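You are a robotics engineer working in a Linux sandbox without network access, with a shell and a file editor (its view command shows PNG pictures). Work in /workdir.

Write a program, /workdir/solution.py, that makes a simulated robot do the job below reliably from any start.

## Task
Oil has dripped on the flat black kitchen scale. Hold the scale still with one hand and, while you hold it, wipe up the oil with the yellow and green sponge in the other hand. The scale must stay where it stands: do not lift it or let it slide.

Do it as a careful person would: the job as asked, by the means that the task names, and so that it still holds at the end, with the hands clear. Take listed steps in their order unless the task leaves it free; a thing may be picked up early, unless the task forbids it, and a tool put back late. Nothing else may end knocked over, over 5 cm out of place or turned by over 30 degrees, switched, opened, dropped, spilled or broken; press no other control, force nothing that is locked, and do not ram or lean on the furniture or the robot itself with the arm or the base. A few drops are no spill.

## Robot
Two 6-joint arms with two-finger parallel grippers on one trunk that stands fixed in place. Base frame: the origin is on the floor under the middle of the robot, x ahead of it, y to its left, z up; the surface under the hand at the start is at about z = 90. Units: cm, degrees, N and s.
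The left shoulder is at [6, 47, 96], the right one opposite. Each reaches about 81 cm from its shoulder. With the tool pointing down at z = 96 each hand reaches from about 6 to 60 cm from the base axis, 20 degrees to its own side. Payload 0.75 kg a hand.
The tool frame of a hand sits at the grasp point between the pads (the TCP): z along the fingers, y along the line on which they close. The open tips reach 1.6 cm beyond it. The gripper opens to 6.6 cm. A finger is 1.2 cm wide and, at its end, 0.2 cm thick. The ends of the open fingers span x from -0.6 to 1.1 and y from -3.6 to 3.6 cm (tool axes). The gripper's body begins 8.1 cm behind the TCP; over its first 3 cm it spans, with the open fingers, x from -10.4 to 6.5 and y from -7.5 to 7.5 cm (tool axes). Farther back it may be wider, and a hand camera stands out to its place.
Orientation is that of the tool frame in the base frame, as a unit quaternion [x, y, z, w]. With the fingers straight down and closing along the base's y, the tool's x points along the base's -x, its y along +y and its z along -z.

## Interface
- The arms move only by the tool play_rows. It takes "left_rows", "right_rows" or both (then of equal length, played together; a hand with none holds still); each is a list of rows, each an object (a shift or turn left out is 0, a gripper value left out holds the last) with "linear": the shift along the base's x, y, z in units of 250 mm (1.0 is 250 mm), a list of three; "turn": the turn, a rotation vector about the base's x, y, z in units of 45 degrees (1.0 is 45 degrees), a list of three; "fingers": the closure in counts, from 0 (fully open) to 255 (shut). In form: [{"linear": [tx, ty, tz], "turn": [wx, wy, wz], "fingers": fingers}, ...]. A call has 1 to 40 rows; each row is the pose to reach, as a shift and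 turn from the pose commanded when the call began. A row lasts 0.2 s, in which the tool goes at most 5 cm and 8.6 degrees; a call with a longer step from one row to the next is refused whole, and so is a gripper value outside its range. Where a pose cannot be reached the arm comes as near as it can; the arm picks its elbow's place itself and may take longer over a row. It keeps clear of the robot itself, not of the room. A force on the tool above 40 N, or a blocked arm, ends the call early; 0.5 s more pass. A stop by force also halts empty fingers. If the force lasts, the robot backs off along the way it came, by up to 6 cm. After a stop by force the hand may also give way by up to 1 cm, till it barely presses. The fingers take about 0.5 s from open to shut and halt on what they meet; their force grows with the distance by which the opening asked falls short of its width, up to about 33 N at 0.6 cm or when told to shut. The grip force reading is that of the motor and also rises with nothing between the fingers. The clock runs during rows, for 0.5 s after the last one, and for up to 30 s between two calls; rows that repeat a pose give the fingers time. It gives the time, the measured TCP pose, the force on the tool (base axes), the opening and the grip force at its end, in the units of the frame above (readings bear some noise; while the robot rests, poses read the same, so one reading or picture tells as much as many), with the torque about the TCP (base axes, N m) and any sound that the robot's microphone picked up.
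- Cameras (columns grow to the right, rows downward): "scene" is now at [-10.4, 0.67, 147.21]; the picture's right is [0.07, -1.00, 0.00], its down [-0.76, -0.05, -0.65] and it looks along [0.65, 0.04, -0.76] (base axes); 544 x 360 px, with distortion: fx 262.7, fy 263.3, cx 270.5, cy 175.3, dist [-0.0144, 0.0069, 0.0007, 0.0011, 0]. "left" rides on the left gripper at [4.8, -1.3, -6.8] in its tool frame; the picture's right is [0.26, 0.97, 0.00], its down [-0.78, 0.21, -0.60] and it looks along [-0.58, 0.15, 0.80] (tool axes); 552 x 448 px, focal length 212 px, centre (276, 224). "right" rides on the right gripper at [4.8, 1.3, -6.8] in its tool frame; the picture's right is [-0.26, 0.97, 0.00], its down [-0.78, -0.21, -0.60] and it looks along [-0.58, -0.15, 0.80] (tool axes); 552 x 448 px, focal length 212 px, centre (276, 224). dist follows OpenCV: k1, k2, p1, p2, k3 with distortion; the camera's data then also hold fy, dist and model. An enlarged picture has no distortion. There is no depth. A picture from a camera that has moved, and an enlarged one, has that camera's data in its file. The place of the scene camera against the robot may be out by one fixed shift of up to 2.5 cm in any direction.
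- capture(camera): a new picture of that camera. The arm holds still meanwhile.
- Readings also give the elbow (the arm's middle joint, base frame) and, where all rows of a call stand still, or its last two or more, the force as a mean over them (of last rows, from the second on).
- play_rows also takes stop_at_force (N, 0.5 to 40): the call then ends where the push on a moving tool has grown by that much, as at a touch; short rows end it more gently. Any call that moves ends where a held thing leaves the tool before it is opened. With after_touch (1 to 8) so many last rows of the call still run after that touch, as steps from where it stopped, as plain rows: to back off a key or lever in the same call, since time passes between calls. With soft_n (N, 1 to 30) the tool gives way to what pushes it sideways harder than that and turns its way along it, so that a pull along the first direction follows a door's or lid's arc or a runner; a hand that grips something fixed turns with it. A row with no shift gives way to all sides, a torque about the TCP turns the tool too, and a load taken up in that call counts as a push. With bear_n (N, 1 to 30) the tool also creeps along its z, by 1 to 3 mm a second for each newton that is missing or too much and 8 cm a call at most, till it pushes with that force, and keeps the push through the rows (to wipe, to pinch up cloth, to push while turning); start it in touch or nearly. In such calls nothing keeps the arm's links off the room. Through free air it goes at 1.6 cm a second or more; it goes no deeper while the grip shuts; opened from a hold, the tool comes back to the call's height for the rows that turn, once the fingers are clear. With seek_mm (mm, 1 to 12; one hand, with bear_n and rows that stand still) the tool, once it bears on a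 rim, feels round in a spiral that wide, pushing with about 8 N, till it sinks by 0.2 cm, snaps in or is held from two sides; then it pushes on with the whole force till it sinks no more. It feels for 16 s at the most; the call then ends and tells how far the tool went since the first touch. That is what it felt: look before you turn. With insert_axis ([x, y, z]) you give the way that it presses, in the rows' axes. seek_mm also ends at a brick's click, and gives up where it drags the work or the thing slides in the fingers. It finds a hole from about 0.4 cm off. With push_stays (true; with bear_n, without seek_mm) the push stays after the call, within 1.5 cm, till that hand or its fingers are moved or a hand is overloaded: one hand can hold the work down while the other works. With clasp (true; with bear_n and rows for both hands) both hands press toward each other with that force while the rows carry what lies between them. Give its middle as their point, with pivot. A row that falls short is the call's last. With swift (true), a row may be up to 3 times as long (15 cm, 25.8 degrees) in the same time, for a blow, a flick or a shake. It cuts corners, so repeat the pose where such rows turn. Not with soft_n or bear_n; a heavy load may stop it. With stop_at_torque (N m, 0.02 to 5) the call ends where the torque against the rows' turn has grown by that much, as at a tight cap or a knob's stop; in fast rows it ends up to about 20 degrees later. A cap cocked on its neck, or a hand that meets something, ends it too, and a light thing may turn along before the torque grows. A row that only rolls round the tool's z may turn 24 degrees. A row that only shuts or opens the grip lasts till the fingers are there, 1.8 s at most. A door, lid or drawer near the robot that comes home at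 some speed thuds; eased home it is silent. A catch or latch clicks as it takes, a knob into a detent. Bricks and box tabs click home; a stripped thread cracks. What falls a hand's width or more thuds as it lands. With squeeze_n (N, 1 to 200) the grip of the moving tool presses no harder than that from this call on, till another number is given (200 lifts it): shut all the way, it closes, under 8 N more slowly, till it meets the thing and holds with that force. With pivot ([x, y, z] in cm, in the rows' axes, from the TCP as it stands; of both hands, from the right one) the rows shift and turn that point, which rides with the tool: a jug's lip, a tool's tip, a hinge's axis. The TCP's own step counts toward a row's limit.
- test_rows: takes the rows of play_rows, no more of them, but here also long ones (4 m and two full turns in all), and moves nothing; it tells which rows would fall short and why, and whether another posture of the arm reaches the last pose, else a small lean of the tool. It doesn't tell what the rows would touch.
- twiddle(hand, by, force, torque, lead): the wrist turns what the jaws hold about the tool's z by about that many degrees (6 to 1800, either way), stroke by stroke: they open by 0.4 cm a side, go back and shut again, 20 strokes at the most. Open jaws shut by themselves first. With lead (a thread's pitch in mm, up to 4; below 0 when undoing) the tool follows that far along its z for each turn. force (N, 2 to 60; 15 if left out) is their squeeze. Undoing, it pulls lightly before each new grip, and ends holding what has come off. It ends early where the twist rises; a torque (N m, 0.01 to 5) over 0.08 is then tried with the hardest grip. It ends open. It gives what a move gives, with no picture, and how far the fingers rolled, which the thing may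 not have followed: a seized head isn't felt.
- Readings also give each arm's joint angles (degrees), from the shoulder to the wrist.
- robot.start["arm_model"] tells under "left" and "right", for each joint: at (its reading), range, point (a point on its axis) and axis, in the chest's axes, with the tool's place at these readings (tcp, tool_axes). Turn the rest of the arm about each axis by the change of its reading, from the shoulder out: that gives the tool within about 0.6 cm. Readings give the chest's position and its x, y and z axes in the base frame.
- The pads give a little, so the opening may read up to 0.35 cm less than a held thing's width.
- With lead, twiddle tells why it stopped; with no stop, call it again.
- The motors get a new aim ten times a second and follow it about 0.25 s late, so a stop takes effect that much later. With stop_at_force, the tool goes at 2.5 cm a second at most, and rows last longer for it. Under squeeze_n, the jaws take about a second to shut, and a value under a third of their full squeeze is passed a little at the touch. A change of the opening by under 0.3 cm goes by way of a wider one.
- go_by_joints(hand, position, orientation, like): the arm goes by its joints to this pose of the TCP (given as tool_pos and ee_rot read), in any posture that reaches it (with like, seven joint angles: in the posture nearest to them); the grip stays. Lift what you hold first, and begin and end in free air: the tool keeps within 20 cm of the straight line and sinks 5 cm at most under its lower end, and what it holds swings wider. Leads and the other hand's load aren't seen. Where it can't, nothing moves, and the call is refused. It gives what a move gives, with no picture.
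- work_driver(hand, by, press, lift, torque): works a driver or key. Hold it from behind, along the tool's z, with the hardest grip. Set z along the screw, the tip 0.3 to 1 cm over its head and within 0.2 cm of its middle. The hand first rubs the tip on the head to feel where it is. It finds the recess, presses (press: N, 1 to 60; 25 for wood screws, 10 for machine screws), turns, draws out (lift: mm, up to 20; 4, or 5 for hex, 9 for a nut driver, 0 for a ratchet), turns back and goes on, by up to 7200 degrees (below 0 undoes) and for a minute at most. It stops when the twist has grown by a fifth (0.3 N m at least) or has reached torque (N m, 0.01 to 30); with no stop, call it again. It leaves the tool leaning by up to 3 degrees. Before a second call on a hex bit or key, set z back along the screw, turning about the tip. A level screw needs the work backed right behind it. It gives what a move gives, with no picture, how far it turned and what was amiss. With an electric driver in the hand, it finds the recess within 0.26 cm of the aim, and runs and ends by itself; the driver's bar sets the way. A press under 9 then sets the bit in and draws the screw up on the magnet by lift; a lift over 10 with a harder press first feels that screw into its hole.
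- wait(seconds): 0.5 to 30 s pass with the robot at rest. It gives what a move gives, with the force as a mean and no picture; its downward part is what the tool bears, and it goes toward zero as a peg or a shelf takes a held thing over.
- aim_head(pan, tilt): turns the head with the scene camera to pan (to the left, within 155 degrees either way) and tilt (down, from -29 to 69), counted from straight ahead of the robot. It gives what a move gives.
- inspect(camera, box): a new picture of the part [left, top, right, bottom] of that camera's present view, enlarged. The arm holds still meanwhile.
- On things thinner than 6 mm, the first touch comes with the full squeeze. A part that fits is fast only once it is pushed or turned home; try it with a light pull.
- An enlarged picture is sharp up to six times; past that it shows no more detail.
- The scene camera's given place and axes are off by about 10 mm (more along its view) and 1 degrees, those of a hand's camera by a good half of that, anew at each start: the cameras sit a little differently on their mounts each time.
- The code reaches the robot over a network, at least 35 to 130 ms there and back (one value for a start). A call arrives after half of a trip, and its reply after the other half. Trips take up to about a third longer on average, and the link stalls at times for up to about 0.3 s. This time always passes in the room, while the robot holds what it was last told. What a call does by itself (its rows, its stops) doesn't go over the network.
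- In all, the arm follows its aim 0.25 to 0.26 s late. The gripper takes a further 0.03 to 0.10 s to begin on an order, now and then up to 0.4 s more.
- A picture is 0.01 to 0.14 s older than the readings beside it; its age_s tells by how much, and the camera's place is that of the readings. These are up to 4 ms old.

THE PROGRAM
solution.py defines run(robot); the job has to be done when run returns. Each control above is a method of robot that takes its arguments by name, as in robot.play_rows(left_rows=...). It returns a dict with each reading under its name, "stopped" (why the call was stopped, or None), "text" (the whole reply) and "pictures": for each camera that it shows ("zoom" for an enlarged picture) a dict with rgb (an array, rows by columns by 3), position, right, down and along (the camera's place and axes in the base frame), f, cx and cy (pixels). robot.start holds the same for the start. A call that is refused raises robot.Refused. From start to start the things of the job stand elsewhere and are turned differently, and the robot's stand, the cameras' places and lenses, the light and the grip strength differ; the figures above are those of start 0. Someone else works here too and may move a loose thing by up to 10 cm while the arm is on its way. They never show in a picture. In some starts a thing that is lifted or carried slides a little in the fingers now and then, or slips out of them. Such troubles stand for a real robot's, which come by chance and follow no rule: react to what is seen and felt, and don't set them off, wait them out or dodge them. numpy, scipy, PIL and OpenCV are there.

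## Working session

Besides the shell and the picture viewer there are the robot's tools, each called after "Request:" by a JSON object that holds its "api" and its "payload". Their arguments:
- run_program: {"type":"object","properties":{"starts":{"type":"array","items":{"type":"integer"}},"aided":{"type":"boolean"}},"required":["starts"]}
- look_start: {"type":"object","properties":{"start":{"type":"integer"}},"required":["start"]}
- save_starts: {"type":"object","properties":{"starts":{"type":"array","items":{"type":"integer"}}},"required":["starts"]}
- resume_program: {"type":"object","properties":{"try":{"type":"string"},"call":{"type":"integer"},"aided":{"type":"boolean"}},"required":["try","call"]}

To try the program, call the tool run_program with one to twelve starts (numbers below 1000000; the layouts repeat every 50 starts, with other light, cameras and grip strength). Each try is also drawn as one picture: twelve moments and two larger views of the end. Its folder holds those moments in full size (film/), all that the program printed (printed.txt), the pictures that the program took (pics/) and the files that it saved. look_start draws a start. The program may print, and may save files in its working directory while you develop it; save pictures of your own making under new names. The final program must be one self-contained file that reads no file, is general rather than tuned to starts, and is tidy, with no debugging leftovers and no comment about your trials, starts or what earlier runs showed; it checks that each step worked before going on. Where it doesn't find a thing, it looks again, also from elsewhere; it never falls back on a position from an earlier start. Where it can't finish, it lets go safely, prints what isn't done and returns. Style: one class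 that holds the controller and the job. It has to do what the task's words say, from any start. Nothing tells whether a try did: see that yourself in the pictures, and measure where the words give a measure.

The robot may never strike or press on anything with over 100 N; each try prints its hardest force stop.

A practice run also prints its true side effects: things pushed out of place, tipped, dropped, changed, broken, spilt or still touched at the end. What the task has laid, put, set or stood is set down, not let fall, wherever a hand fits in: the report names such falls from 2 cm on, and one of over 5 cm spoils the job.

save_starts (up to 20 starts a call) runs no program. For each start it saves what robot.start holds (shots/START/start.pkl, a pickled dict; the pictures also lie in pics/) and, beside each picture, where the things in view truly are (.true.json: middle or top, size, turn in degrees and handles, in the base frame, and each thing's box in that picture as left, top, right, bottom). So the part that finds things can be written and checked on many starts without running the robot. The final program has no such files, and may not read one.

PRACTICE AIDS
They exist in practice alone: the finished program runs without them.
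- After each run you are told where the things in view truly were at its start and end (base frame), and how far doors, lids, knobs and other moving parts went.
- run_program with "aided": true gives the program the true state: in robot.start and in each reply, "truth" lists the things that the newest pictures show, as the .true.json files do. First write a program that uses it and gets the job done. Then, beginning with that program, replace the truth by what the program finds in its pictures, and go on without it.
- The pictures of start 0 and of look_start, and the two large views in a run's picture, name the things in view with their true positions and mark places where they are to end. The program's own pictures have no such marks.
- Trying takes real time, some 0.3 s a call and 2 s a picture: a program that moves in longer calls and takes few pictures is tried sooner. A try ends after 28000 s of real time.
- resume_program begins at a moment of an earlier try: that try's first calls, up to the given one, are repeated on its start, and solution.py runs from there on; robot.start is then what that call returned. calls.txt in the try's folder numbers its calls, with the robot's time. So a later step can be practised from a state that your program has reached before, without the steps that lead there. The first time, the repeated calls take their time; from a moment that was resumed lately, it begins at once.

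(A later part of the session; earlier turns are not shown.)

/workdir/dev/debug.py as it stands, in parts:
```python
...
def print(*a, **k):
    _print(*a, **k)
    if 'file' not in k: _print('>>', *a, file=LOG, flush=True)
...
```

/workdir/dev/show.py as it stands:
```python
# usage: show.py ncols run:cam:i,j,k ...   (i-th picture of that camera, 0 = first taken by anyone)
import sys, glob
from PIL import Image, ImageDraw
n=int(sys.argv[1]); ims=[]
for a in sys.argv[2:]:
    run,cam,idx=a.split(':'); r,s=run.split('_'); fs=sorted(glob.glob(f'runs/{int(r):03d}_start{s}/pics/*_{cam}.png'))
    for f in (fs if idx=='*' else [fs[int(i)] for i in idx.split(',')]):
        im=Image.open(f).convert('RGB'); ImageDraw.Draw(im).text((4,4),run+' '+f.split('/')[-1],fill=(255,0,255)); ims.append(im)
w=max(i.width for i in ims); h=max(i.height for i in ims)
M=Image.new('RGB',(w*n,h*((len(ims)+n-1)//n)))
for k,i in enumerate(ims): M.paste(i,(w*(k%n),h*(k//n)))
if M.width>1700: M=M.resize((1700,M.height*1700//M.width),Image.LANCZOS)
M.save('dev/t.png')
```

View /workdir/dev/t1.png

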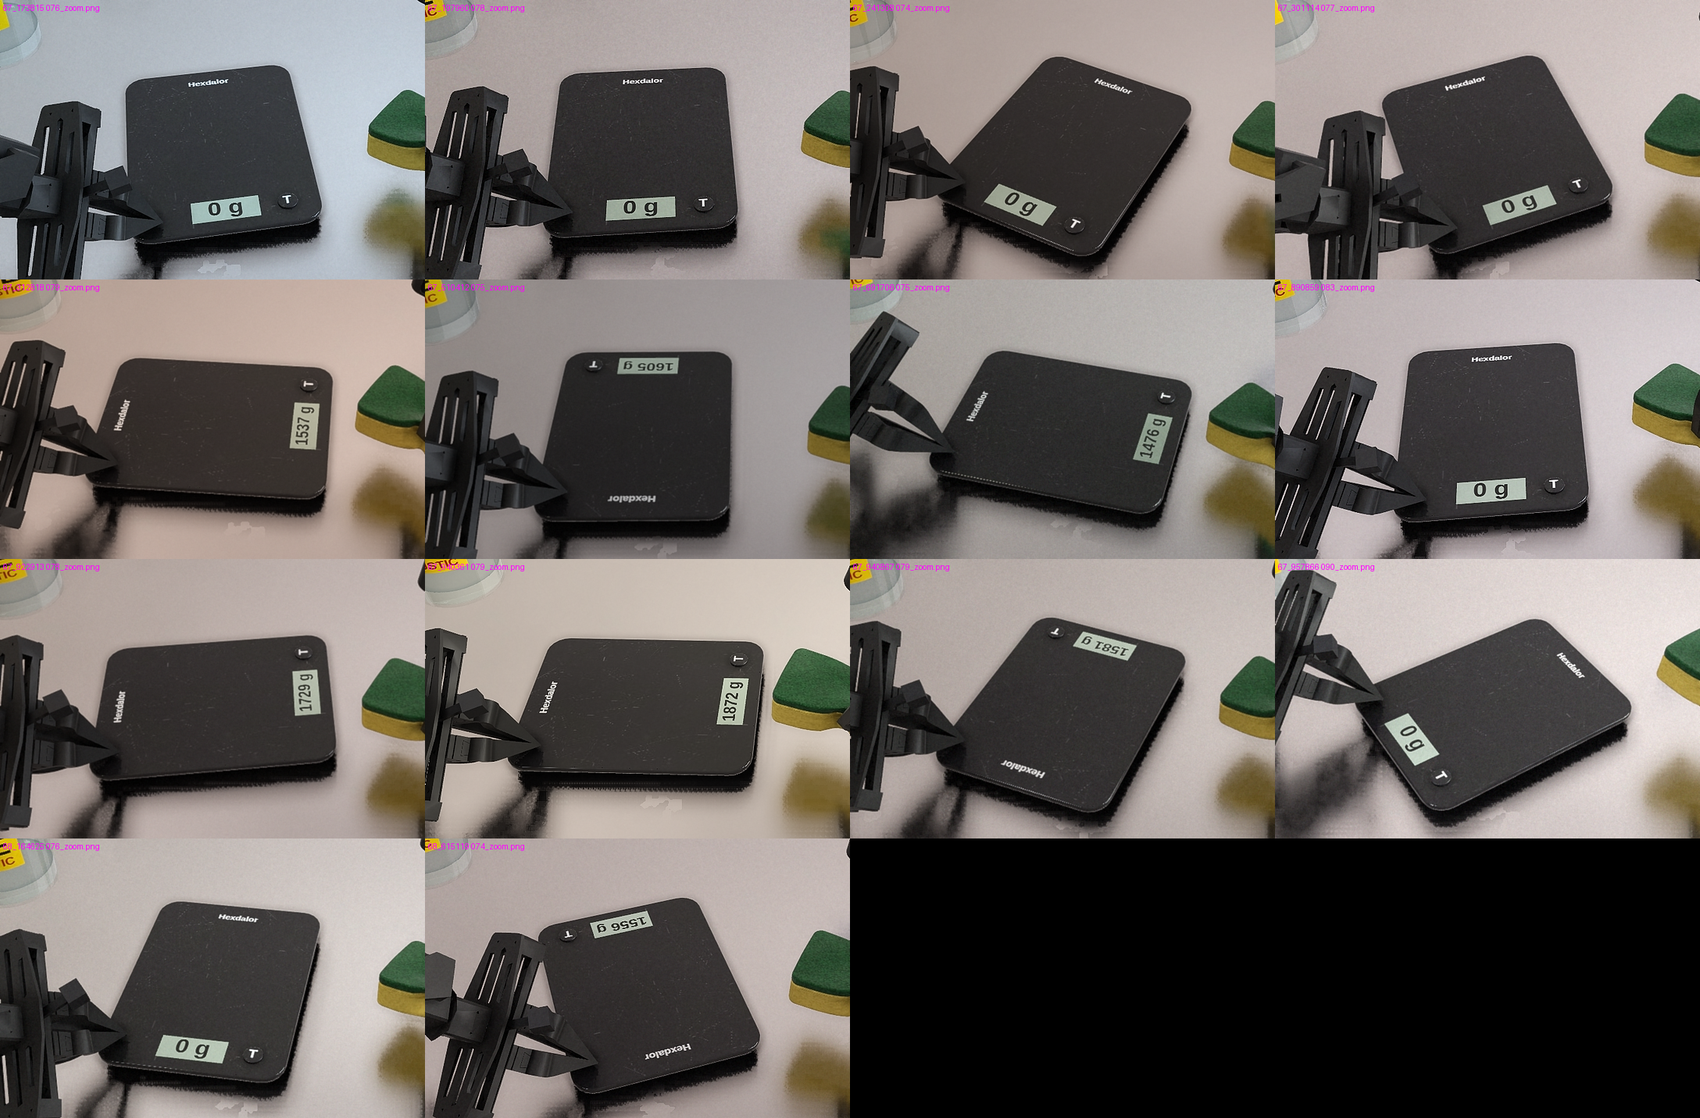

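```bash
cd /workdir && python dev/show.py 3 65_399338:right:-5,-4,-3,-2,-1 && cp dev/t.png dev/t2.png; awk 'length>120' solution.py; grep -n -i -E 'dbg|debug|truth|open\(|trial|earlier|start [0-9]' solution.py; grep -n '#' solution.py; python - <<'E'
import ast,re
src=open('/workdir/solution.py').read(); t=ast.parse(src); names=set()
for n in ast.walk(t):
    if isinstance(n,ast.FunctionDef): names.add(n.name)
for n in t.body:
    if isinstance(n,ast.Assign):
        names|={x.id for x in ast.walk(n) if isinstance(x,ast.Name) and isinstance(x.ctx,ast.Store)}
print([n for n in names if len(re.findall(r'\b'+n+r'\b',src))<2], [n.name for n in t.body if isinstance(n,ast.ClassDef)])
E
```

```text
15:# The worktop and the things on it; places on the scale are in its own frame.
23:# The robot; FINGER is the outline of a fingertip in the tool frame.
34:# Holding, gripping and letting go.
42:# The leading fingertip's way to the sponge: height above its top, distance from its flank, roll of the hand.
48:# Wiping. SWEEP is the hand's way over the stain: along the way it leans, and away from its own side.
49:# It has no forward stroke, in which the leaning fingertips would dig in.
56:# Geometry
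124:# Pictures
384:# Planning
569:        self.hand = 'right'  # the hand that has the sponge in its charge
571:        self.home = {}  # the sponge as each hand first found it
575:    # Controller
643:    # Seeing
724:    # The job
755:        pose = np.array([*near['pose'][:2], far['pose'][2], near['pose'][3]])  # the far view gives the better height
['__init__'] ['Job']
```

View /workdir/dev/t2.png

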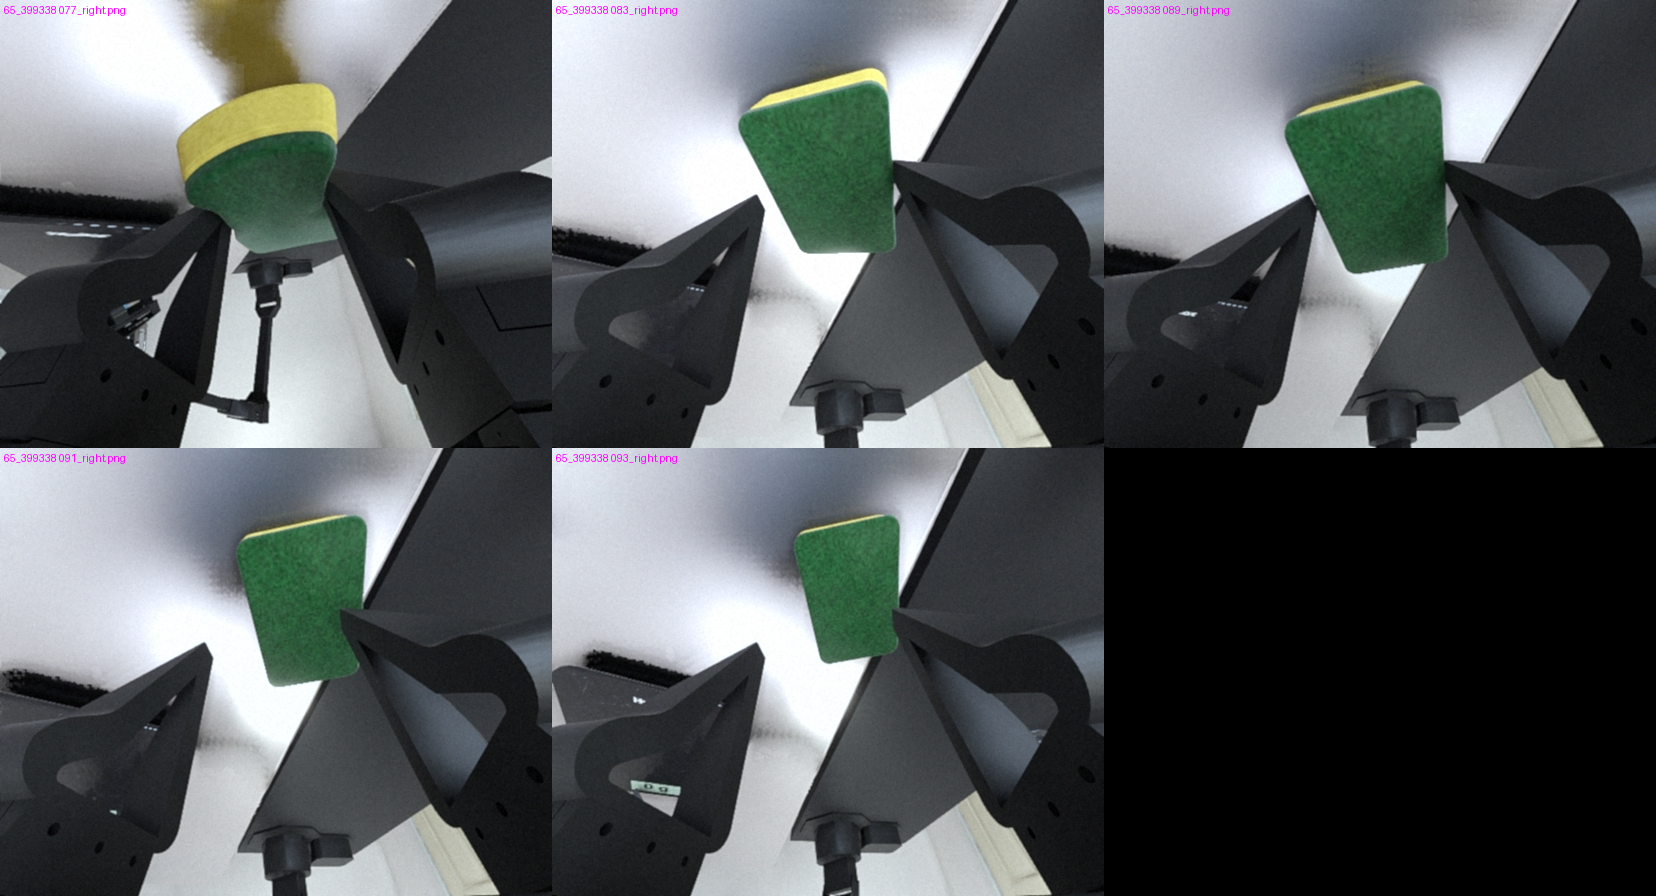

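View /workdir/runs/065_start399338/film.png

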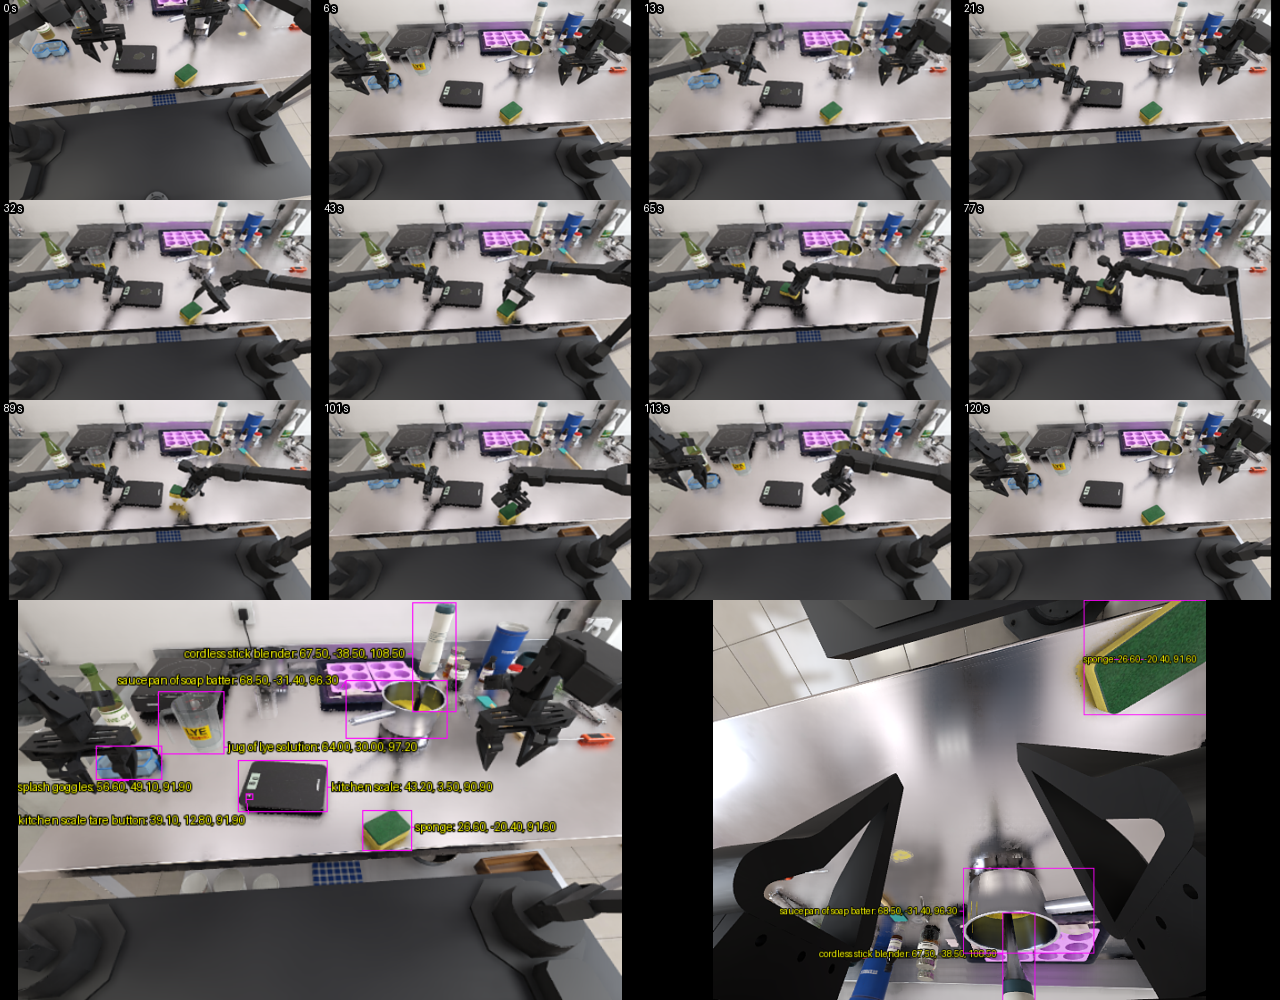

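```bash
cd /workdir && for s in 40 45 49; do echo == $s; sort runs/036_start$s/printed.txt | uniq -c | cut -c1-200; done; md5sum solution.py
```

```text
== 40
      1 Done: putting the sponge back.
      1 Done: taking the hands away.
      1 Not done: wiping up the oil.
      1 Setback: the right hand was stopped: stopped in row 1 (right hand): the force on the tool passed its limit at 40 N (the readings are from after the stop); the commanded pose is now the measure
      7 Setback: the right hand was stopped: stopped in row 2 (right hand): the force on the tool passed its limit at 40 N (the readings are from after the stop); the commanded pose is now the measure
== 45
      1 Done: taking the hands away.
      1 Done: wiping up the oil.
      1 Not done: putting the sponge back.
      4 Setback: the sponge does not lie as it lay.
      1 Setback: the sponge does not lie where it was expected.
      3 Setback: the sponge was not found.
== 49
      1 Done: putting the sponge back.
      1 Done: taking the hands away.
      1 Done: wiping up the oil.
      1 Setback: the sponge does not lie as it lay.
      1 Setback: the sponge was not found.
cd8ff94861587ac871537e13451b98c8  solution.py
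```

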